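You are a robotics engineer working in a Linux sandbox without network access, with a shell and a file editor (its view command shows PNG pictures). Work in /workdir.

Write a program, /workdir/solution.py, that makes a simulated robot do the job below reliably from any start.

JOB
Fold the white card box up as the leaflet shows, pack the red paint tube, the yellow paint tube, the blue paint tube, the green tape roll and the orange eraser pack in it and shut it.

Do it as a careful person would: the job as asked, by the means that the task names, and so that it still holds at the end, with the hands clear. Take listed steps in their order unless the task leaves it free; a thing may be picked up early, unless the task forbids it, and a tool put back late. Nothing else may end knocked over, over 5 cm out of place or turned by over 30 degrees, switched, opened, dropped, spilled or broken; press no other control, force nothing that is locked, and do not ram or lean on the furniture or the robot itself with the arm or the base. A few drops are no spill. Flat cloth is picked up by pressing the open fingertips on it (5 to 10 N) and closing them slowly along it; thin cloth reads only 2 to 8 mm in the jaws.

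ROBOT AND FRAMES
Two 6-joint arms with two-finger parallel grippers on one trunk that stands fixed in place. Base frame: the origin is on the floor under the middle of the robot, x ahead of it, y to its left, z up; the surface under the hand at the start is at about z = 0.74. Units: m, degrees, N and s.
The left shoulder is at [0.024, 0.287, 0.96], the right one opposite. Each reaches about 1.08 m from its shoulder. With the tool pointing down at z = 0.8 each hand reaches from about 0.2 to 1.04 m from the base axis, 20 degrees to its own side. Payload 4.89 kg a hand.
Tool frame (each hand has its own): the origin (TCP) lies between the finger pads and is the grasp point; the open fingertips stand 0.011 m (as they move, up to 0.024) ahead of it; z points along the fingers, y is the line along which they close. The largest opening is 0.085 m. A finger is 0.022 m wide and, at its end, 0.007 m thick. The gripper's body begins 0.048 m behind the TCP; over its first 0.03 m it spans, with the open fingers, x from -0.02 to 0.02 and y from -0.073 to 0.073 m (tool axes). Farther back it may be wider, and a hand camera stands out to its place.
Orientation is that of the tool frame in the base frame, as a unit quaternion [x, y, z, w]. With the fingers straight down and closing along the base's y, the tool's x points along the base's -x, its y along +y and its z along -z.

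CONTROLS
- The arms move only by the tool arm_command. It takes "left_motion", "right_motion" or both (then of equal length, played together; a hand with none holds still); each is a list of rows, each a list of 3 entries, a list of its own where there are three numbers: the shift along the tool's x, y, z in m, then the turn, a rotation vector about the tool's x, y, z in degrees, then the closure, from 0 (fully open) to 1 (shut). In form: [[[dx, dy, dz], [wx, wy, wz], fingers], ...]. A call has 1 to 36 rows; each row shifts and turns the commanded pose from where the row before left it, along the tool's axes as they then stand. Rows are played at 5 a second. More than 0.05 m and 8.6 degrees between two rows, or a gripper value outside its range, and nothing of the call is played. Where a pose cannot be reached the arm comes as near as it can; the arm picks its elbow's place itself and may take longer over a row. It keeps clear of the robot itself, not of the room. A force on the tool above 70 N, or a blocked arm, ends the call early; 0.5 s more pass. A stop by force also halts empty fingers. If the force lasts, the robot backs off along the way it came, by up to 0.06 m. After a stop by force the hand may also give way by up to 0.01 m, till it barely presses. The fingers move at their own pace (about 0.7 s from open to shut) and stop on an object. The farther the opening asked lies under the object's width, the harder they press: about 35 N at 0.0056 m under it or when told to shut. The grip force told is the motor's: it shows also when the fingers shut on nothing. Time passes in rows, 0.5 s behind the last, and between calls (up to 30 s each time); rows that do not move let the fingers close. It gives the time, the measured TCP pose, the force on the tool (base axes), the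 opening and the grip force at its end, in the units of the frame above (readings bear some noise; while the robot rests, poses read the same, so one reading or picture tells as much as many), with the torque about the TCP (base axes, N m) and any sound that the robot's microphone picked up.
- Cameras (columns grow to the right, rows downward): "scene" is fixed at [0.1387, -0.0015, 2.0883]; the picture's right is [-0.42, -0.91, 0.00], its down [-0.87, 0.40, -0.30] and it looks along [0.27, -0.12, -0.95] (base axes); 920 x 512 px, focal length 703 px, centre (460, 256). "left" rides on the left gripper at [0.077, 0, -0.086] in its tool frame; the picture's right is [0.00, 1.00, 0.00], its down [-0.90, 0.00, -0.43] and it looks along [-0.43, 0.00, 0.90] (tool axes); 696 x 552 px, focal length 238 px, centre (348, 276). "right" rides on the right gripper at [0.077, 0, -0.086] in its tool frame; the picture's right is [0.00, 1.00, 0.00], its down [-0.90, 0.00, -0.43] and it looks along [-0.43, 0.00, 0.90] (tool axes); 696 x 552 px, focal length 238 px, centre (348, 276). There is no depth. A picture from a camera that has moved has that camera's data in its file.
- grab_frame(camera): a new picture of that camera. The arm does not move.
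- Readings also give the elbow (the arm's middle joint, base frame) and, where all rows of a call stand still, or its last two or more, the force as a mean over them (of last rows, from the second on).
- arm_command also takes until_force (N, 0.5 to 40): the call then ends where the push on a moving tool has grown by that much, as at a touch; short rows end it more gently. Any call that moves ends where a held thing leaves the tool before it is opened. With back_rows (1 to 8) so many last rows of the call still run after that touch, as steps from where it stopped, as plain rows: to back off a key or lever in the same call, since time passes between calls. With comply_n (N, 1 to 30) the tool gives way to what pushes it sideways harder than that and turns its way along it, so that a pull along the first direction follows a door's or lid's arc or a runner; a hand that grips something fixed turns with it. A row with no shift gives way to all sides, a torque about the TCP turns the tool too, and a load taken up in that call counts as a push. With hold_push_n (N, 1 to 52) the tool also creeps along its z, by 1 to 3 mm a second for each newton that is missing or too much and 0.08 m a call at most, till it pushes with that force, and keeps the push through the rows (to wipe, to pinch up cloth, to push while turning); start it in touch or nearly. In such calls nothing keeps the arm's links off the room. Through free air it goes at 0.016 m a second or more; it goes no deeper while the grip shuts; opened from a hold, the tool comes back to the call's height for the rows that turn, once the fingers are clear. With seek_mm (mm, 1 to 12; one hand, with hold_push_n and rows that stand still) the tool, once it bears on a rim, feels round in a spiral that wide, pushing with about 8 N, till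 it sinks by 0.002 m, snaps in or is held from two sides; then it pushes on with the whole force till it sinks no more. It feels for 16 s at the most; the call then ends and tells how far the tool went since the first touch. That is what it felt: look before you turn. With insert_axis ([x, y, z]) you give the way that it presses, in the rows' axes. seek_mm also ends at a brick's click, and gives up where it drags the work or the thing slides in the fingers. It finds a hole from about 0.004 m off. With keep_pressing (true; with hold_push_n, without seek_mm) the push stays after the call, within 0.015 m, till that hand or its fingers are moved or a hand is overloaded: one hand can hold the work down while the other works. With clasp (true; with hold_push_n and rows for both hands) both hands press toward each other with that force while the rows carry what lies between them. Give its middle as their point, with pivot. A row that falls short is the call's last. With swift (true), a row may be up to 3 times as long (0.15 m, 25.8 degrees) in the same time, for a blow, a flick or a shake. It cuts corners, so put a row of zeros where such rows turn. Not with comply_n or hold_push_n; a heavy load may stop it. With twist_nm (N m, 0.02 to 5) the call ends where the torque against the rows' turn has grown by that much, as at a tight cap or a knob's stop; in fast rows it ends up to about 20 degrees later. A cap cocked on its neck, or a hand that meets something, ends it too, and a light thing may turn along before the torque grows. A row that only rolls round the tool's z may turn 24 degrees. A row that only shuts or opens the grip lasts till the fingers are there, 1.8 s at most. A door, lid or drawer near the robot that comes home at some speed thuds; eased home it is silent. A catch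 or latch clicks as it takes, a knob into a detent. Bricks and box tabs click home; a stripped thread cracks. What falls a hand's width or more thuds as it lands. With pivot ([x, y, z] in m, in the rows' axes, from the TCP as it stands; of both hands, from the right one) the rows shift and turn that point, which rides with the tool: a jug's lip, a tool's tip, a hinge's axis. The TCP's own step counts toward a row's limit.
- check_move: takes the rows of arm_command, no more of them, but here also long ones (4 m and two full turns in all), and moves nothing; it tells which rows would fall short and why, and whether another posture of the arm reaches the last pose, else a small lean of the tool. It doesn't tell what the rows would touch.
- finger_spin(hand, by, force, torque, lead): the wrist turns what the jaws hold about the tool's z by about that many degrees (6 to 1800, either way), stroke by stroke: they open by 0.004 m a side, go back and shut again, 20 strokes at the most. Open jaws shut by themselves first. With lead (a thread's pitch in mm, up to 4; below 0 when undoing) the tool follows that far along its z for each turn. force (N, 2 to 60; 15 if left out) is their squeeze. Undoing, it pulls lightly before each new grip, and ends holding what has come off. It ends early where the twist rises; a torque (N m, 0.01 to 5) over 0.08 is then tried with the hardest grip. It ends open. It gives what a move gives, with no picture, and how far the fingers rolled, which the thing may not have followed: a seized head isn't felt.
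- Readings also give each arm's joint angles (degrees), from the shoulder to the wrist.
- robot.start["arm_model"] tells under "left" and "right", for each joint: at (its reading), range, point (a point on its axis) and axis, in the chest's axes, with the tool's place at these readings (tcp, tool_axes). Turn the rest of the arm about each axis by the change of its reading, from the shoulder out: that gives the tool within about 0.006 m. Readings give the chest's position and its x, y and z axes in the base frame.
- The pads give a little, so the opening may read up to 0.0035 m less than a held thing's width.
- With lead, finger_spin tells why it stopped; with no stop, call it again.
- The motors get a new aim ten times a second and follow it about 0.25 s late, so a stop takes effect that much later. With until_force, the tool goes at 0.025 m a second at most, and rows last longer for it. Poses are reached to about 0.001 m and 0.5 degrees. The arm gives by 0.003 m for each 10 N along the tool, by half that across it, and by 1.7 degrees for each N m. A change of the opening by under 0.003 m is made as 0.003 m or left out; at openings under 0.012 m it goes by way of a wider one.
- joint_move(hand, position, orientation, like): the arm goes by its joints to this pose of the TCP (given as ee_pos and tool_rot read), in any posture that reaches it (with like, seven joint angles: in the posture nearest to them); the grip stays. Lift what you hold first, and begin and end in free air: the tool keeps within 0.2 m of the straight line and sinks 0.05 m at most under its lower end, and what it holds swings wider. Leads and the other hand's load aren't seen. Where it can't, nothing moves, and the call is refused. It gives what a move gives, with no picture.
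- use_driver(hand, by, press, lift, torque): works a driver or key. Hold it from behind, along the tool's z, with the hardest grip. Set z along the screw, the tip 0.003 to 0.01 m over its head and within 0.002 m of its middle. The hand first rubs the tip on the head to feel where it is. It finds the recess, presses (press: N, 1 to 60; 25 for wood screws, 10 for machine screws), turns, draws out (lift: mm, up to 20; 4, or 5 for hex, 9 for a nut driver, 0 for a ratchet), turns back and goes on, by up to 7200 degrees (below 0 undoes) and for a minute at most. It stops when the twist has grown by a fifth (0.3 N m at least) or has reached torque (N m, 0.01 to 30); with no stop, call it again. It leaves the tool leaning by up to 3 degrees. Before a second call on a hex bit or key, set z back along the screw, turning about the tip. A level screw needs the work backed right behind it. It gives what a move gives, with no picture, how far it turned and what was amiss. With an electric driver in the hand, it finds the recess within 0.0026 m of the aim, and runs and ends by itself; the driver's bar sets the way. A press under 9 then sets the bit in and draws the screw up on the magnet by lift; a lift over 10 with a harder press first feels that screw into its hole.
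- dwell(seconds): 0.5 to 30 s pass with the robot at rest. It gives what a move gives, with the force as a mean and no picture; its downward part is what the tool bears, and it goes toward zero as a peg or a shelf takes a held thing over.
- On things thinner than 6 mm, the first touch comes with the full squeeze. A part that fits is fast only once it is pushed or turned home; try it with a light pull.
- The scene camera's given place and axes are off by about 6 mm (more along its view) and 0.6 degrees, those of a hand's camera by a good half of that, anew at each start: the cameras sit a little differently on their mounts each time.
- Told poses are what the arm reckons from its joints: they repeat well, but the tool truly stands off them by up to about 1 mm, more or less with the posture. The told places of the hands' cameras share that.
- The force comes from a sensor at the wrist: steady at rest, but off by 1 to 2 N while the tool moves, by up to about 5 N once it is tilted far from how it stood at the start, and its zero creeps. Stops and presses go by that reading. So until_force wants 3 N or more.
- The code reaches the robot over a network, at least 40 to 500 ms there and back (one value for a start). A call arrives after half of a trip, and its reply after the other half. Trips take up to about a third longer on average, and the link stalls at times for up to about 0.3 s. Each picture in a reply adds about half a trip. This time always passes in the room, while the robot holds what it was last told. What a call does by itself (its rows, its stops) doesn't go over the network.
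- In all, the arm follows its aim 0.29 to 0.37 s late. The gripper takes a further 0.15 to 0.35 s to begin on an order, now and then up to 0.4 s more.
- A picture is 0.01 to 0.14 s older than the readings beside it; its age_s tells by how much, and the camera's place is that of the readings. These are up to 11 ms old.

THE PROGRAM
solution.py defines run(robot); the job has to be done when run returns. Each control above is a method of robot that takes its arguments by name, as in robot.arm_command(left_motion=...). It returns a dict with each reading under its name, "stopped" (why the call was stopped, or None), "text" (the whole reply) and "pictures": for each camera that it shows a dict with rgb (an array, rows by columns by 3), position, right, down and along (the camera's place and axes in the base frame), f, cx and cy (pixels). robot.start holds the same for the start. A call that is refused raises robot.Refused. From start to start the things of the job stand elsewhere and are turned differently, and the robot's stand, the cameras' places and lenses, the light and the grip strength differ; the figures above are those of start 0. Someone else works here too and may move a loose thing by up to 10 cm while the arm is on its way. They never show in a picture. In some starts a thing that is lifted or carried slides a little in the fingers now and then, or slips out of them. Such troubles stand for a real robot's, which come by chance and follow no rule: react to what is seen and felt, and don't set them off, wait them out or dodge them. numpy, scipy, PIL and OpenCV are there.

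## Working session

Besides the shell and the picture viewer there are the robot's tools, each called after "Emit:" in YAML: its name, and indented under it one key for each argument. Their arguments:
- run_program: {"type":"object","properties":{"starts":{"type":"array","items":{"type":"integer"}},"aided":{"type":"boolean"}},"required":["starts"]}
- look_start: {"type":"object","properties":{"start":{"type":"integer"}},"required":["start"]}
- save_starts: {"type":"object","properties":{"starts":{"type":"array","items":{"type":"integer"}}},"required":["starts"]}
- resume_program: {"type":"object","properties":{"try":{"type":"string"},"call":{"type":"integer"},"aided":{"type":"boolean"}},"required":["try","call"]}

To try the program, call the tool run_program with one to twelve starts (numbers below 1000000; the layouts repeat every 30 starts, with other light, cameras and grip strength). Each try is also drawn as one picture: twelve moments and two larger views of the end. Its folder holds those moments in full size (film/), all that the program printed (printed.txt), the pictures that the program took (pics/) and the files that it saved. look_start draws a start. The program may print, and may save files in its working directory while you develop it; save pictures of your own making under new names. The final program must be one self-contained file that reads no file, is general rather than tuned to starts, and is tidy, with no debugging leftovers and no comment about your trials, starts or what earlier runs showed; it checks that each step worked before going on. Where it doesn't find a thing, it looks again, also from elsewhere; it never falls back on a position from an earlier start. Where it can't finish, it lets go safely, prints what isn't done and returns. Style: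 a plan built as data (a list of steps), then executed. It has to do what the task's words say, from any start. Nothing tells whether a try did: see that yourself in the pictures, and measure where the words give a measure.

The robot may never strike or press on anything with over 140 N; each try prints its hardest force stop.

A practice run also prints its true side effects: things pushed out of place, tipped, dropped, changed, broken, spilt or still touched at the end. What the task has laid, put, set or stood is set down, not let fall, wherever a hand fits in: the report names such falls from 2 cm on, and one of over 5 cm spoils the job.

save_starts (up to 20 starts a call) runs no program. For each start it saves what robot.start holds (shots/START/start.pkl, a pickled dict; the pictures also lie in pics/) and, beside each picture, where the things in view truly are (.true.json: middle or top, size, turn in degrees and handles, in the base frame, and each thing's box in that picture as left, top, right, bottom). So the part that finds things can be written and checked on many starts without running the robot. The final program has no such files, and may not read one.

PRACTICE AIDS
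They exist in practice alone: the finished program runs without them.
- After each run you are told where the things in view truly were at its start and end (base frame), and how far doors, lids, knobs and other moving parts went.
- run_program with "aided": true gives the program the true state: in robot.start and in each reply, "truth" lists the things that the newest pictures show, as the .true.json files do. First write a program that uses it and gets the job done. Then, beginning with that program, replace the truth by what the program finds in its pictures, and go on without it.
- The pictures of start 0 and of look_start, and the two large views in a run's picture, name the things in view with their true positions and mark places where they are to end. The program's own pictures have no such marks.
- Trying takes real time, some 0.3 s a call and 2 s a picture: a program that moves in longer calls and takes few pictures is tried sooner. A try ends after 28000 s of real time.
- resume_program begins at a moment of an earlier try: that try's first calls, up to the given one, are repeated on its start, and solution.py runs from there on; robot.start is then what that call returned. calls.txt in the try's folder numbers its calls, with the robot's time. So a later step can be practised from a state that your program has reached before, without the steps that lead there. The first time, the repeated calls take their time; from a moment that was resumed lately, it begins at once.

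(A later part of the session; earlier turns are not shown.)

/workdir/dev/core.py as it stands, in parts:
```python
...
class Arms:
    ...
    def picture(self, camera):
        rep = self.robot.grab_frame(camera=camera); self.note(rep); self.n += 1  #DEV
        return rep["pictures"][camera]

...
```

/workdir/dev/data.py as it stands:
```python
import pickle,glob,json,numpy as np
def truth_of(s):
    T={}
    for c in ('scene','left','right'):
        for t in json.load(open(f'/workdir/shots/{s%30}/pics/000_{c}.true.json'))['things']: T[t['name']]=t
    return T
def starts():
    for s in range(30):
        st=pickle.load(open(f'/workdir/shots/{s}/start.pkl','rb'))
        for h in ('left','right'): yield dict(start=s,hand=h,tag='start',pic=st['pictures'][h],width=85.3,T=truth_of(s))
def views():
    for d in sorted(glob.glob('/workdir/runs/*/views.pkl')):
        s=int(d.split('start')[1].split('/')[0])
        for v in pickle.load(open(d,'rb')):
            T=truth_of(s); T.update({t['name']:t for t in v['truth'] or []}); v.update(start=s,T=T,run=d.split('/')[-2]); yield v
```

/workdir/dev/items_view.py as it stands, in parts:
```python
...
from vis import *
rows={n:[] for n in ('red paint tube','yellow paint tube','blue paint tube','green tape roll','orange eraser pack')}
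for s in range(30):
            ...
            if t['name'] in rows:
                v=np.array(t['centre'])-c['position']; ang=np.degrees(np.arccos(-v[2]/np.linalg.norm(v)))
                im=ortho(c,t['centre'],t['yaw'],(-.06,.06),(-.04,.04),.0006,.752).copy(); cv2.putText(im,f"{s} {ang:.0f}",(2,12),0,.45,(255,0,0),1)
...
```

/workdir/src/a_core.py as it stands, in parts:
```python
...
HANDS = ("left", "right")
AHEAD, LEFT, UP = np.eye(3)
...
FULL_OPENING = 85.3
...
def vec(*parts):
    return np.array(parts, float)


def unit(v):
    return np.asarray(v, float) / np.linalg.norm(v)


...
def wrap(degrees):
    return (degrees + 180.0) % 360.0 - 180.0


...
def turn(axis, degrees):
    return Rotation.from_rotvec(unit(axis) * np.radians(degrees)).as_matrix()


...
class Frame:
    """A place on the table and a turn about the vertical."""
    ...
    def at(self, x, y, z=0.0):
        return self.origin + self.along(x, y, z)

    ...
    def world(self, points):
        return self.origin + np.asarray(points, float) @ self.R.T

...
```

View /workdir/shots/3/pics/000_left.png

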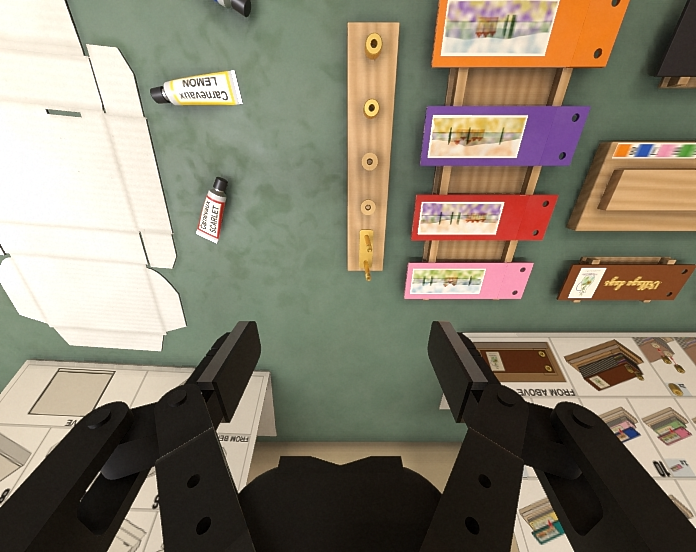

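```bash
cd /workdir; cat > src/b_sight.py <<'E'


# ------------------------------------------------------------------------------------------ shapes

TABLE = 740.0
CARD = 3.0
WALL_TOP = 48.3
FRONT_MIDDLE = -66.0


def rim(corners, low=0.0, high=CARD, step=5.0):
    """Points along an edge of the box's right half (card to the left of the way) and their mirror
    images: x, y, the heights of the edge's foot and top, and the outward normal."""
    rows = []
    for a, b in zip(np.array(corners, float), np.array(corners[1:], float)):
        length, (dx, dy) = np.linalg.norm(b - a), unit(b - a)
        count = max(int((length - 4) / step), 1)
        rows += [(*(a + (b - a) * (2 + (length - 4) * (i + 0.5) / count) / length), low, high, dy, -dx)
                 for i in range(count)]
    return np.vstack([rows, np.array(rows) * (-1, 1, 1, 1, -1, 1)])


FRONT_RIM = np.vstack([rim([(0, -164.3), (35, -164.3)]), rim([(37, -167.5), (69, -167.5)]),
                       rim([(71, -164.3), (91, -164.3), (93, -128)])])
SIDE_RIM = np.vstack([rim([(99.5, -124.5), (130, -124.5), (139.5, -105), (139.5, -67)]),
                      rim([(141.5, -66), (141.5, 66)]), rim([(139.5, 67), (139.5, 98), (130, 118), (108, 118)])])
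LID_RIM = np.vstack([rim([(129, 160), (129, 221), (93, 235.5)]), rim([(87, 242.5), (76, 278), (0, 278)])])
TRAY_RIM = np.vstack([rim([(0, -70.5), (92, -70.5)], 1.5, WALL_TOP), rim([(98, -60), (98, 62)], 1.5, 46.5)])
RIMS = {"blank": np.vstack([FRONT_RIM, SIDE_RIM, LID_RIM]), "sided": np.vstack([FRONT_RIM, LID_RIM]),
        "tray": np.vstack([TRAY_RIM, LID_RIM]), "walls": TRAY_RIM}
BLANK = [(92, -168), (96, -125), (140, -125), (142, 110), (129, 160), (129, 221), (90, 240), (76, 278)]
BLANK = np.array(BLANK + [(-x, y) for x, y in BLANK[::-1]], float)


def patch(x0, x1, y0, y1, step=1.5):
    x, y = np.meshgrid(np.arange(x0, x1 + 0.1, step), np.arange(y0, y1 + 0.1, step))
    return np.column_stack([x.ravel(), y.ravel()])


def both_sides(points):
    return np.vstack([points, points * (1, -1)])


def disc(inner, outer):
    points = patch(-outer, outer, -outer, outer)
    radius = np.linalg.norm(points, axis=1)
    return points[(radius >= inner) & (radius <= outer)]


def tube_looks(colour):
    """A tube shows a black cap and a white body with a coloured frame round its label."""
    body = patch(-36, 18, -9, 9)
    beside = both_sides(patch(33, 45, 11, 15))
    frame = both_sides(np.array([(x, 8.5 - 0.055 * (x - 20) + d) for x in range(-36, 19, 2) for d in (-1.5, 0, 1.5)]))
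    return [[("dark", patch(33, 42, -4.5, 4.5), 11), ("undark", beside, 11), ("not table", body, 13),
             (colour, frame, 11), ("plain", both_sides(patch(-40, 20, 18, 22)), 11)]]


def eraser_looks():
    """The pack is orange, or white with glare and then told by its size on the bare table."""
    top = patch(-22.5, 22.5, -15, 15)
    sides = [patch(-24, 24, 21, 25), patch(-24, 24, -25, -21), patch(28, 32, -17, 17), patch(-32, -28, -17, 17)]
    return [[("orange", top, 18), ("not orange", np.vstack(sides), 18)],
            [("pale", top, 18), ("pale", np.vstack([patch(18, 23, -16, 16), patch(-23, -18, -16, 16)]), 18)]
            + [("not pale", side, 18) for side in sides]]


Thing = namedtuple("Thing", "looks symmetry length width grip")
THINGS = {
    "red paint tube": Thing(tube_looks("red"), 360, 87, 29, 22),
    "yellow paint tube": Thing(tube_looks("yellow"), 360, 87, 29, 22),
    "blue paint tube": Thing(tube_looks("blue"), 360, 87, 29, 22),
    "green tape roll": Thing([[("green", disc(15, 22), 18), ("not green", np.vstack([disc(0, 10), disc(26, 32)]), 18)]],
                             0, 48, 48, 48),
    "orange eraser pack": Thing(eraser_looks(), 180, 50, 36, 36),
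}


# ------------------------------------------------------------------------------------------- sight

def ramp(values, low, high):
    return np.clip((values - low) / (high - low), 0, 1)


def table_tint(rgb):
    """The commonest greyish green of a picture, as logarithms of red and of blue over green."""
    colour = cv2.blur(rgb.astype(np.float32), (5, 5)).reshape(-1, 3) + 4
    colour = colour[(colour[:, 1] > 80) & (colour[:, 1] < 200)]
    counts, reds, blues = np.histogram2d(*np.log(colour[:, ::2] / colour[:, 1:2]).T, 34, [(-0.3, 0.04), (-0.4, -0.06)])
    i, j = np.unravel_index(cv2.GaussianBlur(counts, (0, 0), 1.5).argmax(), counts.shape)
    return vec(reds[i:i + 2].mean(), blues[j:j + 2].mean())


class View:
    """A hand camera's picture, turned into maps of how much each pixel looks like this or that."""

    def __init__(self, picture, opening, tint, mount):
        self.told = 1000 * np.array(picture["position"]), np.column_stack([picture[k] for k in ("right", "down", "along")])
        self.focal, self.centre, self.mount = picture["f"], vec(picture["cx"], picture["cy"]) - 0.5, mount
        self.seen = self._clear_of_fingers(picture["rgb"].shape[:2], opening)
        colour = (cv2.GaussianBlur(picture["rgb"].astype(np.float32), (0, 0), 0.6) + 4) / np.exp([tint[0], 0, tint[1]])
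        red, blue = np.log(colour[..., 0] / colour[..., 1]), np.log(colour[..., 2] / colour[..., 1])
        cloth = (np.hypot(red, blue) < 0.05) & (colour[..., 1] > 70) & (self.seen > 0)
        colour /= np.median(colour[cloth]) if cloth.sum() > 3000 else np.percentile(colour[self.seen > 0], 75) / 1.65
        light = colour.mean(axis=2)
        strength, hue = np.hypot(red - 0.11, blue - 0.12), np.degrees(np.arctan2(blue - 0.12, red - 0.11))
        dark = ramp(light, 0.8, 0.55)

        def tinted(middle, spread, faint, full):
            return ramp(strength, faint, full) * ramp(abs(wrap(hue - middle)), spread + 12, spread) * ramp(light, 0.3, 0.45)

        layers = {"card": np.maximum(light - 1, 0) + 3 * np.maximum(light - colour[..., 1], 0) * 1.5,
                  "dark": dark, "red": tinted(0, 22, 0.06, 0.25), "yellow": tinted(-88, 15, 0.1, 0.35),
                  "blue": tinted(105, 35, 0.04, 0.2), "green": tinted(-131, 15, 0.28, 0.42),
                  "orange": tinted(-52, 14, 0.12, 0.35) * ramp(light, 0.7, 0.9)}
        layers["table"] = ramp(layers["card"], 0.6, 0.3) * (1 - layers["green"]) * ramp(np.hypot(red, blue), 0.3, 0.15)
        layers["white"] = ramp(light, 1.2, 1.45) * ramp(strength, 0.3, 0.18)
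        layers["pale"] = np.maximum(layers["white"], layers["orange"])
        layers["plain"] = ramp(strength, 0.4, 0.25) * ramp(light, 0.45, 0.65)
        layers["undark"] = ramp(light, 0.5, 0.75)
        self.layers = {name: layer.astype(np.float32) for name, layer in layers.items()}

    def _clear_of_fingers(self, shape, opening):
        mask = np.ones(shape, np.float32)
        inner, top = 2.05 * opening, np.interp(opening, (0, 50, FULL_OPENING), (288, 294, 310))
        for s in (-1, 1):
            corners = [(inner - 8, top), (inner + 22, top), (inner + 40, top + 15), (0.8 * inner + 90, top + 50),
                       (350, 480), (350, 560), (0, 560), (0, 440), (0.6 * inner - 8, 440)]
            cv2.fillPoly(mask, [np.int32([(self.centre[0] + s * u, v) for u, v in corners])], 0)
        return mask

    def camera(self):
        place, axes = self.told
        return place + axes @ self.mount[3:6], axes @ Rotation.from_rotvec(self.mount[:3], degrees=True).as_matrix()

    def pixels(self, points):
        place, axes = self.camera()
        local = (points - place) @ axes
        return self.centre + self.focal * local[..., :2] / np.maximum(local[..., 2:], 1e-3)

    def read(self, layer, points):
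        """A map's values where a grid of points shows, and whether they show at all."""
        pixels = np.clip(self.pixels(points), -9, 9999).astype(np.float32)
        values, seen = (cv2.remap(image, pixels, None, cv2.INTER_LINEAR)
                        for image in (self.layers[layer.replace("not ", "")], self.seen))
        return (1 - values if layer.startswith("not ") else values), seen > 0.99


def chart(views, layer, grid, unseen):
    """A map over a grid of points, from all views; the nearer view counts for more."""
    total, weights = np.full(grid.shape[:2], unseen * 1e-6), np.full(grid.shape[:2], 1e-6)
    for view in views:
        values, seen = view.read(layer, grid)
        weight = seen * (400 / np.linalg.norm(grid - view.camera()[0], axis=2)) ** 6
        total, weights = total + weight * values, weights + weight
    return (total / weights).astype(np.float32)


def grid_round(middle, reach, step, height=0.0):
    offsets = np.arange(-round(reach / step), round(reach / step) + 1) * step
    x, y = np.meshgrid(middle[0] + offsets, middle[1] + offsets, indexing="ij")
    return np.dstack([x, y, np.full_like(x, TABLE + height)])


def search(views, parts, middle, reach, step, yaws, unseen=0.3):
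    """The best match near `middle` of a shape whose parts each should show on one map, and its score."""
    margin = int(max(np.linalg.norm(points, axis=1).max() for _, points, _ in parts) / step) + 1
    places = grid_round(middle, reach, step)
    charts = [chart(views, layer, grid_round(middle, (len(places) // 2 + margin) * step, step, height), unseen)
              for layer, _, height in parts]
    best = 0.0, None
    for yaw in yaws:
        score = 1.0
        for values, (_, points, _) in zip(charts, parts):
            cells = np.round(points @ turn(UP, yaw)[:2, :2].T / step).astype(int) + margin
            stencil = np.zeros((2 * margin + 1,) * 2, np.float32)
            np.add.at(stencil, tuple(cells.T), 1 / len(cells))
            score = score * cv2.matchTemplate(values, stencil, cv2.TM_CCORR)
        if score.max() > best[0]:
            best = float(score.max()), Frame(places[np.unravel_index(score.argmax(), score.shape)], yaw)
    return best


def find_thing(views, thing, middle, reach):
    """Where a thing lies, or None."""
    found = []
    for parts in thing.looks:
        _, rough = search(views, parts, middle, reach, 3.0, range(0, thing.symmetry or 1, 10))
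        if rough:
            yaws = rough.yaw + np.arange(-10, 11, 2) if thing.symmetry else [0]
            found.append(search(views, parts, rough.origin, 6, 1.0, yaws))
    return max(found, key=lambda match: match[0], default=(0.0, None))


def rim_points(view, rims, box):
    """The rims in the base frame: their foot where the camera sees the outer face, else their top."""
    outward = np.column_stack([rims[:, 4:], np.zeros(len(rims))])
    facing = np.sum((box.local(view.camera()[0])[:2] - rims[:, :2]) * rims[:, 4:], axis=1) > 0
    return np.column_stack([rims[:, :2], np.where(facing, rims[:, 2], rims[:, 3])]), outward


def find_edges(view, rims, box, reach):
    """Where card gives way to table near each rim point: box points, normals and the pixels found."""
    points, outward = rim_points(view, rims, box)
    offsets = np.arange(-reach - 4, reach + 4.1, 0.5)
    lines = box.world(points[:, None] + offsets[:, None] * outward[:, None])
    card, seen = view.read("card", lines)
    table = view.read("table", lines)[0]
    card = cv2.GaussianBlur(np.minimum(card, 1.5), (0, 0), 1.2, sigmaY=0.01)
    fall = (card[:, 6:-10] - card[:, 10:-6]) * (table[:, 16:] > 0.6) * (table[:, :-16] < 0.5) * seen[:, 16:] * seen[:, :-16]
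    weights = np.maximum(fall - 0.6 * fall.max(axis=1, keepdims=True), 0)
    weights *= abs(np.arange(fall.shape[1]) - fall.argmax(axis=1)[:, None]) < 5
    good = fall.max(axis=1) > 0.12
    shift = (weights[good] @ offsets[8:-8]) / weights[good].sum(axis=1)
    return points[good], outward[good], view.pixels(box.world(points[good] + shift[:, None] * outward[good]))


def edge_errors(view, box, edges):
    """How far each edge that was found lies outside its rim, in mm."""
    points, outward, pixels = edges
    place, axes = view.camera()
    rays = np.column_stack([(pixels - view.centre) / view.focal, np.ones(len(pixels))]) @ axes.T
    hits = place + rays * ((TABLE + points[:, 2:] - place[2]) / rays[:, 2:])
    return np.sum((box.local(hits) - points) * outward, axis=1)


def fit_box(views, rims, box, mount=None):
    """The box's place that fits the edges near a rough one, or None. A `mount` is corrected with it."""
    def placed(values):
        if mount is not None:
            mount[:] = values[4:]
        return Frame(vec(*values[:2], TABLE), values[2])

    def errors(values):
        box = placed(values)
        return np.concatenate([edge_errors(view, box, found) - values[3] for view, found in zip(views, edges)]
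                              + [values[3:] * np.r_[1, 2, 2, 2, 0.25, 0.25, 0.25][:len(values) - 3]])

    values = np.r_[box.origin[:2], box.yaw, 0, [] if mount is None else mount]
    for reach in (12, 6, 3):
        edges = [find_edges(view, rims, placed(values), reach) for view in views]
        values = least_squares(errors, values, loss="cauchy", f_scale=reach / 4).x
    box = placed(values)
    held, bare = [], []
    for view, found in zip(views, edges):
        points, outward, _ = (part[abs(edge_errors(view, box, found) - values[3]) < 1.5] for part in found)
        held.append(np.column_stack([outward[:, :2], np.cross(points, outward)[:, 2] / 100]))
        points, outward = rim_points(view, rims, box)
        table, seen = view.read("table", box.world(points - 5 * outward)[None])
        bare += list(table[seen] > 0.5)
    held = np.vstack(held)
    DEV["fit"] = len(held), len(bare), round(np.linalg.eigvalsh(held.T @ held)[0], 1), round(np.mean(bare + [0]), 2), round(values[3], 2)  #DEV
    return box if np.linalg.eigvalsh(held.T @ held)[0] > 3 and np.mean(bare) < 0.12 else None


def find_box(views, rims, middle, reach, yaws):
    """Where the box is, looked for far round `middle`, or None."""
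    parts = []
    for height in np.unique(np.round(rims[:, 3], -1)):
        some = rims[np.round(rims[:, 3], -1) == height]
        parts += [(layer, np.vstack([some[:, :2] + side * d * some[:, 4:] for d in (4, 8, 12)]), some[:, 3].mean())
                  for layer, side in (("white", -1), ("table", 1))]
    _, rough = search(views, parts, middle, reach, 4.0, yaws, 0.5)
    DEV["rough"] = _, rough  #DEV
    return rough and fit_box(views, rims, rough)
E
cat > dev/tv.py <<'E'
import sys,time; sys.path.insert(0,'/workdir/dev')
from data import *
DEV={}
exec(open('/workdir/src/a_core.py').read()+open('/workdir/src/b_sight.py').read())
np.set_printoptions(precision=1,suppress=True,linewidth=170)
def tf(t): return Frame([t['centre'][0]*1000,t['centre'][1]*1000,740],t['yaw'])
def err(a,b,sym=360):
    if a is None: return None
    return np.r_[b.local(a.origin)[:2], wrap((a.yaw-b.yaw)*360/sym)*sym/360 if sym else 0]
def mk(v,mount=None,tint=None): return View(v['pic'],v['width'],table_tint(v['pic']['rgb']) if tint is None else tint,np.zeros(6) if mount is None else mount)
E
cat > /tmp/t1.py <<'E'
exec(open('/workdir/dev/tv.py').read())
VV=list(views())
for s in (9,10,11,16,21,29):
    V=[v for v in VV if v['start']==s]; tb=tf(V[0]['T']['white card box'])
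    sv=[mk(v) for v in V if v['tag']=='survey']
    t=time.time(); b=find_box(sv,RIMS['blank'],vec(580,0),250,range(0,360,4)); print(s,'survey',err(b,tb),err(DEV['rough'][1],tb),round(DEV['rough'][0],2),DEV['fit'],round(time.time()-t,1))
    for h in HANDS:
        m=np.zeros(6); cv=[mk(v,m) for v in V if v['hand']==h]
        print('   ',h,'raw',[err(fit_box([c],RIMS['blank'],b),tb) for c in cv[1:]])
        bb=fit_box(cv,RIMS['blank'],b,m); print('     cal',err(bb,tb),DEV['fit'],np.round(m,2).tolist(),[err(fit_box([c],RIMS['blank'],b),tb) for c in cv])
E
python3 /tmp/t1.py
```

```text
9 survey [-2.4 -1.6  0.6] [-3.1 -0.4  0. ] 0.72 (161, 223, np.float64(56.7), np.float64(0.0), np.float64(0.98)) 0.4
    left raw [array([-2.5, -0.7,  0.6]), array([ 1.2, -2.5,  0.6]), array([3.5, 1.8, 0.5])]
     cal [0.4 1.1 0.6] (526, 624, np.float64(187.8), np.float64(0.0), np.float64(0.56)) [0.05, -0.14, -0.1, 0.63, -2.61, -1.04] [array([0.2, 1.3, 0.6]), array([0.4, 1.1, 0.6]), array([0.4, 0.5, 0.6]), array([0.3, 1.1, 0.6])]
    right raw [array([ 1.2, -1.6,  0.4]), array([-1.9, -2.1,  0.5]), array([-2.4,  1.1,  0.5])]
     cal [-0.3 -0.   0.6] (425, 516, np.float64(141.7), np.float64(0.0), np.float64(0.29)) [0.02, 0.34, 0.05, 0.05, 0.42, 0.44] [array([-1. , -1. ,  0.7]), array([-0.3,  0.1,  0.5]), array([-0.5,  0.1,  0.5]), array([-0.3, -0.1,  0.6])]
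10 survey None [ 3.4 -2.8  1. ] 0.64 (151, 226, np.float64(58.5), np.float64(0.16), np.float64(2.61)) 0.4Traceback (most recent call last):
  File "/tmp/t1.py", line 9, in <module>
    print('   ',h,'raw',[err(fit_box([c],RIMS['blank'],b),tb) for c in cv[1:]])
                             ~~~~~~~^^^^^^^^^^^^^^^^^^^^^
  File "<string>", line 482, in fit_box
AttributeError: 'NoneType' object has no attribute 'origin'
```

```bash
cd /workdir; cat >> dev/tv.py <<'E'
def sheet(ims,cols=3,sc=0.66,out='/workdir/pics/m.png'):
    from PIL import Image
    ims=[np.dstack([np.clip(i*255,0,255).astype(np.uint8)]*3) if i.ndim==2 else i for i in ims]
    ims=[cv2.resize(i,None,fx=sc,fy=sc,interpolation=cv2.INTER_AREA if sc<1 else cv2.INTER_CUBIC) for i in ims]
    while len(ims)%cols: ims.append(np.zeros_like(ims[0]))
    Image.fromarray(np.vstack([np.hstack(ims[i:i+cols]) for i in range(0,len(ims),cols)])).save(out)
def draw(v,rgb,rims,box,reach=3):
    im=(rgb*(0.5+0.5*v.seen[...,None])).astype(np.uint8).copy()
    for p in v.pixels(box.world(rim_points(v,rims,box)[0])): cv2.circle(im,tuple(np.int32(np.clip(p,-99,999)+.5)),1,(255,0,0),-1)
    for p in find_edges(v,rims,box,reach)[2]: cv2.circle(im,tuple(np.int32(p+.5)),0,(0,0,255),-1)
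    return im
E
cat > /tmp/t2.py <<'E'
exec(open('/workdir/dev/tv.py').read())
V=[v for v in views() if v['start']==10 and v['tag']=='survey']; tb=tf(V[0]['T']['white card box'])
ims=[]
for v in V:
    c=mk(v); print(table_tint(v['pic']['rgb'])*100)
    ims+=[draw(c,v['pic']['rgb'],RIMS['blank'],tb,6),c.layers['card']/1.5,c.layers['table']]
sheet(ims)
E
python3 /tmp/t2.py
```

```text
[ -7.5 -24.5]
[ -6.5 -21.5]
```

View /workdir/pics/m.png

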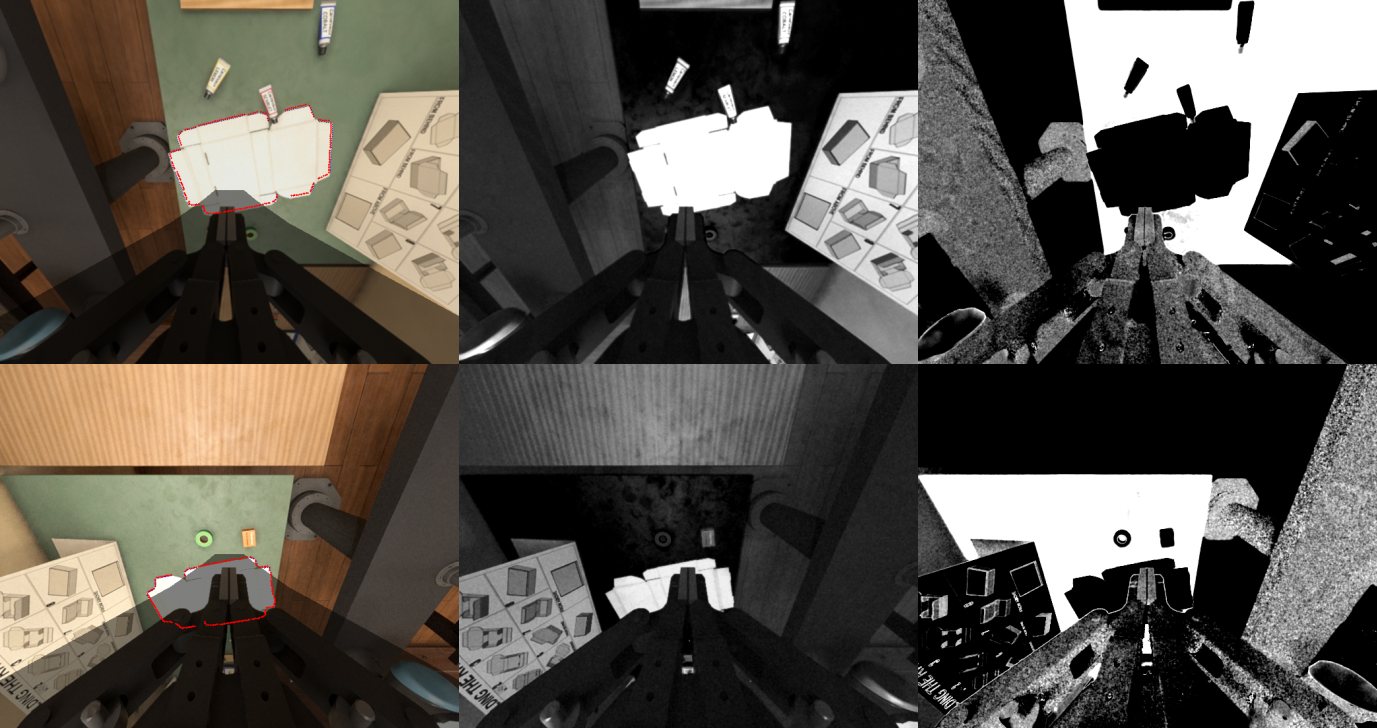

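```bash
cd /workdir; python3 - <<'E'
import re
p='src/b_sight.py'; s=open(p).read()
a=s.index("    def _clear_of_fingers"); b=s.index("    def camera(self)")
s=s[:a]+'''    def _clear_of_fingers(self, shape, opening):
        mask = np.ones(shape, np.float32)
        outline = SHUT_FINGER + (OPEN_FINGER - SHUT_FINGER) * opening / FULL_OPENING
        for side in (-1, 1):
            cv2.fillPoly(mask, [np.int32(self.centre + outline * (side, 1))], 0)
        return mask

'''+s[b:]
s=s.replace('''def ramp(values''','''SHUT_FINGER = np.array([(-8, 20), (18, 20), (33, 35), (38, 68), (78, 77), (205, 134), (335, 210), (400, 300),
                        (0, 300), (0, 170), (0, 170), (0, 150), (-8, 70)])
OPEN_FINGER = np.array([(82, 36), (118, 36), (142, 52), (182, 96), (240, 114), (285, 128), (355, 202), (400, 300),
                        (0, 300), (0, 170), (85, 170), (108, 150), (78, 84)])


def ramp(values''')
s=s.replace('''* ramp(np.hypot(red, blue), 0.3, 0.15)''','''* ramp(np.hypot(red, blue), 0.3, 0.15)
        layers["table"] *= ramp(light, 0.35, 0.5)''')
open(p,'w').write(s)
E
cat > /tmp/t2.py <<'E'
exec(open('/workdir/dev/tv.py').read())
V=[v for v in views() if v['start']==10]
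for v in V: print(v['hand'],v['T']['white card box']['centre'],v['T']['white card box']['yaw'],v['pic']['age_s'])
ims=[]
for v in (V[0],V[3]):
    c=mk(v); tb=tf(v['T']['white card box'])
    ims+=[draw(c,v['pic']['rgb'],RIMS['blank'],tb,6)]
sheet(ims,2,1.1)
E
python3 /tmp/t2.py
```

```text
left [0.57, 0.14, 0.741] -77.0 0.045
right [0.57, 0.14, 0.741] -77.0 0.042
left [0.57, 0.14, 0.741] -77.0 0.045
left [0.57, 0.14, 0.741] -77.0 0.027
left [0.57, 0.14, 0.741] -77.0 0.04
right [0.57, 0.14, 0.741] -77.0 0.041
right [0.57, 0.14, 0.741] -77.0 0.034
right [0.57, 0.14, 0.741] -77.0 0.023
```

View /workdir/pics/m.png

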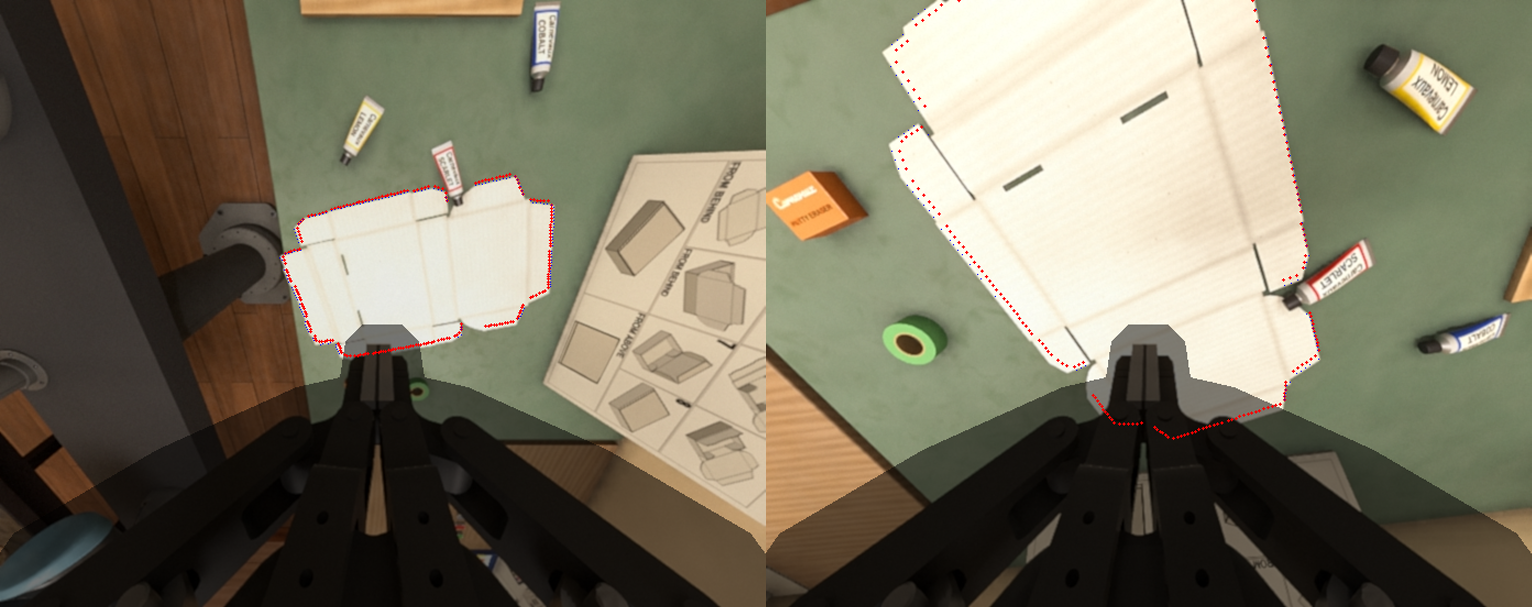

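```bash
cd /workdir; sed -i 's/box.world(points - 5 \* outward)\[None\]/box.world(points - 8 * outward)[None]/' src/b_sight.py
sed -i 's/DEV\["fit"\] = .*#DEV/DEV["fit"] = "n%d\/%d eig%.0f bare%.2f bloat%.2f rms%.2f" % (len(held), len(bare), np.linalg.eigvalsh(held.T @ held)[0], np.mean(bare + [0]), values[3], 1.48 * np.median(abs(errors(values))))  #DEV/' src/b_sight.py
cat > /tmp/t1.py <<'E'
exec(open('/workdir/dev/tv.py').read())
VV=list(views())
f=lambda e: 'None' if e is None else '(%.1f %.1f %.1f)'%tuple(e)
for s in (9,10,11,16,21,29):
    V=[v for v in VV if v['start']==s]; tb=tf(V[0]['T']['white card box'])
    sv=[mk(v) for v in V if v['tag']=='survey']
    t=time.time(); b=find_box(sv,RIMS['blank'],vec(580,0),250,range(0,360,4)); print(s,'survey',f(err(b,tb)),f(err(DEV['rough'][1],tb)),round(DEV['rough'][0],2),DEV['fit'],round(time.time()-t,1))
    for h in HANDS:
        m=np.zeros(6); cv=[mk(v,m) for v in V if v['hand']==h]
        bb=fit_box(cv,RIMS['blank'],b,m); print('  ',h[0],f(err(bb,tb)),DEV['fit'],np.round(m,2).tolist(),*[f(err(fit_box([c],RIMS['blank'],b),bb)) for c in cv])
E
python3 /tmp/t1.py
```

```text
9 survey (-2.3 -1.6 0.6) (-1.4 -4.0 0.0) 0.75 n193/273 eig83 bare0.00 bloat0.92 rms0.61 0.4
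   l (0.4 1.0 0.6) n589/684 eig210 bare0.00 bloat0.52 rms0.23 [0.06, -0.14, -0.1, 0.59, -2.55, -0.97] (-0.0 0.1 0.0) (0.0 -0.0 0.0) (-0.0 -0.5 -0.0) (-0.0 0.1 -0.0)
   r (-0.2 0.1 0.6) n475/595 eig158 bare0.00 bloat0.15 rms0.36 [0.01, 0.32, -0.01, 0.31, 0.34, 0.66] (-0.3 -0.5 -0.0) (-0.0 0.1 -0.0) (-0.1 0.1 -0.1) (-0.0 -0.0 0.0)
10 survey (5.2 -0.2 -0.4) (4.3 1.0 1.0) 0.69 n165/275 eig68 bare0.08 bloat2.27 rms0.26 0.4
   l (-0.1 -0.3 -0.6) n665/694 eig253 bare0.00 bloat0.61 rms0.32 [0.12, -0.2, 0.14, 2.57, -4.72, 4.78] (0.1 -0.1 0.0) (0.1 0.1 0.0) (0.0 -0.1 0.0) (-0.0 -0.0 -0.0)
   r (0.3 -0.1 -0.6) n567/598 eig211 bare0.00 bloat0.03 rms0.32 [-0.06, 0.04, 0.36, 0.28, -3.19, 3.04] (-0.2 0.1 -0.1) (0.0 0.1 -0.0) (-0.1 -0.4 -0.0) (0.1 -0.0 0.0)
11 survey (2.2 0.7 0.3) (2.9 1.2 2.0) 0.79 n240/320 eig101 bare0.01 bloat-0.29 rms0.65 0.4
   l (0.7 1.2 0.6) n615/648 eig243 bare0.00 bloat-0.40 rms0.33 [0.16, -0.05, -0.2, -4.55, 0.69, 11.29] (0.4 -0.0 0.1) (-0.0 0.0 -0.0) (0.0 -0.4 -0.0) (-0.0 0.0 -0.0)
   r (0.2 0.7 0.5) n669/698 eig267 bare0.01 bloat-0.06 rms0.36 [-0.04, -0.15, -0.13, 1.33, 1.44, 0.24] (0.1 -0.0 0.0) (-0.1 -0.0 0.0) (0.1 -0.0 -0.0) (-0.0 0.2 -0.0)
16 survey (2.8 1.6 -0.2) (1.9 2.1 1.0) 0.83 n174/304 eig64 bare0.00 bloat-0.39 rms1.25 0.4
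   l (0.1 0.8 0.2) n626/640 eig247 bare0.00 bloat-0.14 rms0.27 [0.37, -0.05, 0.01, -0.88, -0.8, -2.69] (0.2 -0.1 0.1) (0.0 0.1 -0.0) (-0.0 -0.4 -0.0) (-0.0 0.1 0.0)
   r (0.7 1.2 0.1) n678/689 eig265 bare0.00 bloat0.12 rms0.31 [0.23, 0.36, 0.05, -1.19, 1.09, 7.38] (0.0 -0.1 -0.0) (-0.1 0.0 -0.0) (0.1 -0.2 -0.0) (0.0 0.1 -0.0)
21 survey (0.4 -2.2 -0.6) (-1.3 -0.6 -2.0) 0.76 n236/244 eig104 bare0.00 bloat1.49 rms0.53 0.4
   l (-0.3 -0.5 -0.5) n648/694 eig233 bare0.00 bloat0.53 rms0.26 [-0.09, 0.03, -0.03, -1.19, -2.05, 1.6] (-0.0 0.0 0.0) (-0.0 -0.2 -0.0) (0.0 0.1 0.0) (-0.0 -0.1 -0.0)
   r (1.1 -0.3 -0.4) n539/581 eig190 bare0.00 bloat0.01 rms0.22 [-0.04, 0.02, -0.23, 3.1, 2.97, -3.24] (0.2 -0.1 0.0) (-0.0 -0.1 -0.0) (0.0 -0.1 0.0) (-0.0 0.1 0.0)
29 survey (0.1 3.3 -0.2) (-0.6 2.9 1.0) 0.71 n269/307 eig122 bare0.00 bloat1.72 rms0.44 0.4
   l (0.4 0.4 0.1) n635/667 eig241 bare0.00 bloat0.41 rms0.27 [0.18, -0.05, -0.28, 3.03, 3.01, 3.31] (-0.0 -0.0 0.0) (0.0 0.0 -0.0) (-0.1 -0.3 -0.0) (-0.0 0.1 -0.0)
   r (-1.2 -0.6 -0.1) n590/646 eig226 bare0.00 bloat0.21 rms0.26 [0.23, -0.22, -0.06, -1.89, 2.26, 1.28] (0.1 0.1 -0.0) (-0.0 0.1 -0.0) (-0.1 -0.1 -0.0) (0.0 0.0 0.0)
```

```bash
cd /workdir; python3 - <<'E'
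p='src/b_sight.py'; s=open(p).read()
s=s.replace('''        self.focal, self.centre, self.mount = picture["f"], vec(picture["cx"], picture["cy"]) - 0.5, mount''','''        self.lens, self.centre, self.mount = picture["f"], vec(picture["cx"], picture["cy"]) - 0.5, mount''')
s=s.replace('''        return place + axes @ self.mount[3:6], axes @ Rotation.from_rotvec(self.mount[:3], degrees=True).as_matrix()''','''        return (place + axes @ self.mount[3:6], axes @ Rotation.from_rotvec(self.mount[:3], degrees=True).as_matrix(),
                self.lens + self.mount[6])''')
s=s.replace('''        place, axes = self.camera()
        local = (points - place) @ axes
        return self.centre + self.focal *''','''        place, axes, focal = self.camera()
        local = (points - place) @ axes
        return self.centre + focal *''')
s=s.replace("place, axes = view.camera()\n    rays = np.column_stack([(pixels - view.centre) / view.focal,","place, axes, focal = view.camera()\n    rays = np.column_stack([(pixels - view.centre) / focal,")
s=s.replace("np.r_[1, 2, 2, 2, 0.25, 0.25, 0.25]","np.r_[1, 2, 2, 2, 0.25, 0.25, 0.15, 0.3]")
open(p,'w').write(s)
E
sed -i 's/np.zeros(6)/np.zeros(7)/' dev/tv.py /tmp/t1.py; python3 /tmp/t1.py | grep -v survey
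cat > /tmp/t3.py <<'E'
exec(open('/workdir/dev/tv.py').read())
names=set()
for s in range(30): names|=set(truth_of(s))
print(sorted(n for n in names if not n.startswith('white')))
VV=list(views())
f=lambda e: 'None' if e is None else '(%.1f %.1f %.0f)'%tuple(e)
for s in (9,10,11,16,21,29):
    V=[v for v in VV if v['start']==s]
    sv=[mk(v) for v in V if v['tag']=='survey']; t=time.time(); o=[]
    for n,th in THINGS.items():
        sc,p=find_thing(sv,th,vec(580,0),480); o+=[n[:3],'%.2f'%sc,f(err(p,tf(V[0]['T'][n]),th.symmetry))]
    print(s,*o,round(time.time()-t,1))
E
python3 /tmp/t3.py
```

```text
   l (0.5 1.1 0.8) n589/684 eig210 bare0.00 bloat0.31 rms0.24 [-0.0, -0.06, -0.22, 0.25, -2.91, -1.97, 1.15] (-0.0 -0.0 0.0) (0.1 0.0 0.0) (-0.0 -0.3 -0.0) (-0.0 0.1 -0.0)
   r (-0.2 0.1 0.6) n475/595 eig158 bare0.00 bloat0.15 rms0.36 [0.01, 0.33, -0.01, 0.28, 0.34, 0.72, -0.06] (-0.3 -0.5 -0.0) (-0.0 0.1 -0.0) (-0.1 0.1 -0.1) (-0.0 -0.0 -0.0)
   l (0.2 -0.3 -0.3) n664/693 eig252 bare0.00 bloat0.26 rms0.25 [0.01, -0.07, -0.11, 2.01, -5.31, 3.46, 1.62] (0.1 -0.0 0.0) (0.0 0.0 0.0) (0.0 -0.3 -0.0) (-0.0 0.0 -0.0)
   r (0.3 -0.1 -0.6) n567/598 eig211 bare0.00 bloat-0.08 rms0.31 [-0.13, 0.02, 0.36, 0.46, -3.61, 2.29, 0.78] (-0.0 0.1 -0.1) (0.0 0.1 -0.0) (-0.1 -0.5 -0.0) (0.1 -0.0 0.0)
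   l (0.7 1.2 0.6) n615/648 eig243 bare0.00 bloat-0.44 rms0.34 [0.14, -0.04, -0.2, -4.61, 0.57, 11.06, 0.26] (0.4 -0.0 0.1) (-0.0 0.0 -0.0) (0.0 -0.4 -0.0) (-0.0 0.0 -0.0)
   r (0.2 0.7 0.4) n669/698 eig267 bare0.01 bloat-0.25 rms0.34 [-0.09, -0.19, -0.1, 1.58, 1.14, -0.4, 0.77] (0.1 0.0 0.0) (-0.1 -0.0 0.0) (0.1 -0.1 -0.0) (-0.0 0.2 -0.0)
   l (0.2 0.8 0.3) n626/640 eig247 bare0.00 bloat-0.23 rms0.26 [0.29, 0.0, -0.04, -1.16, -1.23, -3.62, 0.9] (0.1 0.0 0.1) (0.0 0.1 -0.0) (-0.0 -0.5 -0.0) (-0.0 0.1 0.0)
   r (0.6 1.2 -0.0) n680/689 eig265 bare0.00 bloat-0.03 rms0.27 [0.16, 0.28, 0.12, -0.76, 0.67, 6.42, 0.99] (0.0 0.0 -0.0) (-0.0 0.0 -0.0) (0.1 -0.3 0.0) (0.0 0.1 -0.0)
   l (-0.0 -0.5 -0.2) n650/693 eig233 bare0.00 bloat0.27 rms0.22 [-0.15, 0.16, -0.3, -1.61, -2.31, 0.8, 1.09] (-0.0 -0.0 -0.0) (-0.0 -0.3 -0.0) (0.0 0.2 0.1) (0.0 -0.1 -0.0)
   r (1.1 -0.3 -0.4) n540/581 eig190 bare0.00 bloat-0.04 rms0.20 [-0.07, 0.02, -0.2, 3.04, 2.84, -3.62, 0.41] (0.2 -0.2 0.0) (-0.0 -0.1 -0.0) (0.0 -0.1 -0.0) (0.0 0.1 0.0)
   l (0.4 0.4 0.1) n633/667 eig239 bare0.00 bloat0.30 rms0.26 [0.15, -0.05, -0.29, 2.97, 2.81, 2.97, 0.45] (-0.0 -0.1 0.0) (0.0 0.0 -0.0) (-0.0 -0.2 -0.0) (-0.0 0.1 -0.0)
   r (-1.2 -0.6 -0.2) n588/646 eig224 bare0.00 bloat0.11 rms0.27 [0.2, -0.23, -0.05, -1.8, 2.07, 1.05, 0.33] (0.1 0.0 -0.0) (-0.0 0.1 -0.0) (-0.1 -0.1 -0.0) (0.0 0.0 0.0)
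['blue paint tube', 'brass post bar', 'brass thumb nut', 'drying rest', 'fittings board', 'green tape roll', 'leaflet', 'leather washer', 'orange eraser pack', 'orange journal section', 'pink journal section', 'purple journal section', 'red journal section', 'red paint tube', 'yellow paint tube']
9 red 0.49 (3.6 4.0 -2) yel 0.35 (2.1 -4.5 4) blu 0.50 (0.0 0.0 -2) gre 0.80 (3.0 1.9 0) ora 0.74 (4.1 -1.2 1) 1.1
10 red 0.16 (1.6 -3.9 -1) yel 0.19 (4.8 1.8 -4) blu 0.53 (2.9 -3.1 2) gre 0.83 (0.9 0.4 0) ora 0.79 (3.0 -0.4 1) 1.1
11 red 0.24 (-340.1 57.1 -70) yel 0.16 (2.2 4.6 2) blu 0.52 (7.6 1.0 0) gre 0.96 (-1.0 2.0 0) ora 0.99 (-2.1 0.8 0) 1.1
16 red 0.33 (1.1 6.0 0) yel 0.28 (3.8 -5.2 5) blu 0.74 (0.5 -3.6 1) gre 0.95 (-2.4 2.1 0) ora 1.00 (-3.1 3.2 -1) 1.1
21 red 0.27 (1.8 2.2 -4) yel 0.07 (373.7 194.6 -60) blu 0.64 (1.3 -0.6 2) gre 0.83 (6.5 4.0 0) ora 0.91 (-5.4 4.0 0) 1.1
29 red 0.52 (3.7 1.9 1) yel 0.31 (6.2 5.2 -4) blu 0.16 (-3.1 -0.5 -1) gre 0.94 (2.7 -3.3 0) ora 0.87 (-2.4 3.8 0) 1.1
```

```bash
cd /workdir; python3 - <<'E'
p='src/b_sight.py'; s=open(p).read()
s=s.replace("self.lens, self.centre","self.focal, self.centre")
s=s.replace('''        return (place + axes @ self.mount[3:6], axes @ Rotation.from_rotvec(self.mount[:3], degrees=True).as_matrix(),
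                self.lens + self.mount[6])''','''        return place + axes @ self.mount[3:], axes @ Rotation.from_rotvec(self.mount[:3], degrees=True).as_matrix()''')
s=s.replace("place, axes, focal =","place, axes =").replace("self.centre + focal *","self.centre + self.focal *").replace("view.centre) / focal","view.centre) / view.focal")
s=s.replace("0.25, 0.25, 0.15, 0.3]","0.25, 0.25, 0.15]")
open(p,'w').write(s)
E
sed -i 's/np.zeros(7)/np.zeros(6)/' dev/tv.py /tmp/t1.py
cat > /tmp/t4.py <<'E'
exec(open('/workdir/dev/tv.py').read())
VV=list(views()); ims=[]
for s,n,k in ((10,'red',0),(11,'red',0),(11,'red',3),(21,'yellow',0),(10,'yellow',0),(11,'yellow',0),(29,'blue',0),(9,'blue',0),(9,'blue',3),(16,'yellow',3)):
    v=[v for v in VV if v['start']==s][k]; c=mk(v); t=tf(v['T'][n+' paint tube'])
    x,y=np.meshgrid(np.arange(-60,60,.6),np.arange(-36,36,.6)); G=t.world(np.dstack([x,y,x*0+11]))
    px=c.pixels(G).astype(np.float32)
    ims+=[cv2.remap(v['pic']['rgb'],px,None,cv2.INTER_CUBIC)]+[c.read(l,G)[0] for l in ('dark','table','red','yellow','blue','plain')]
sheet(ims,7,1.0)
E
python3 /tmp/t4.py
```

```text
(no output)
```

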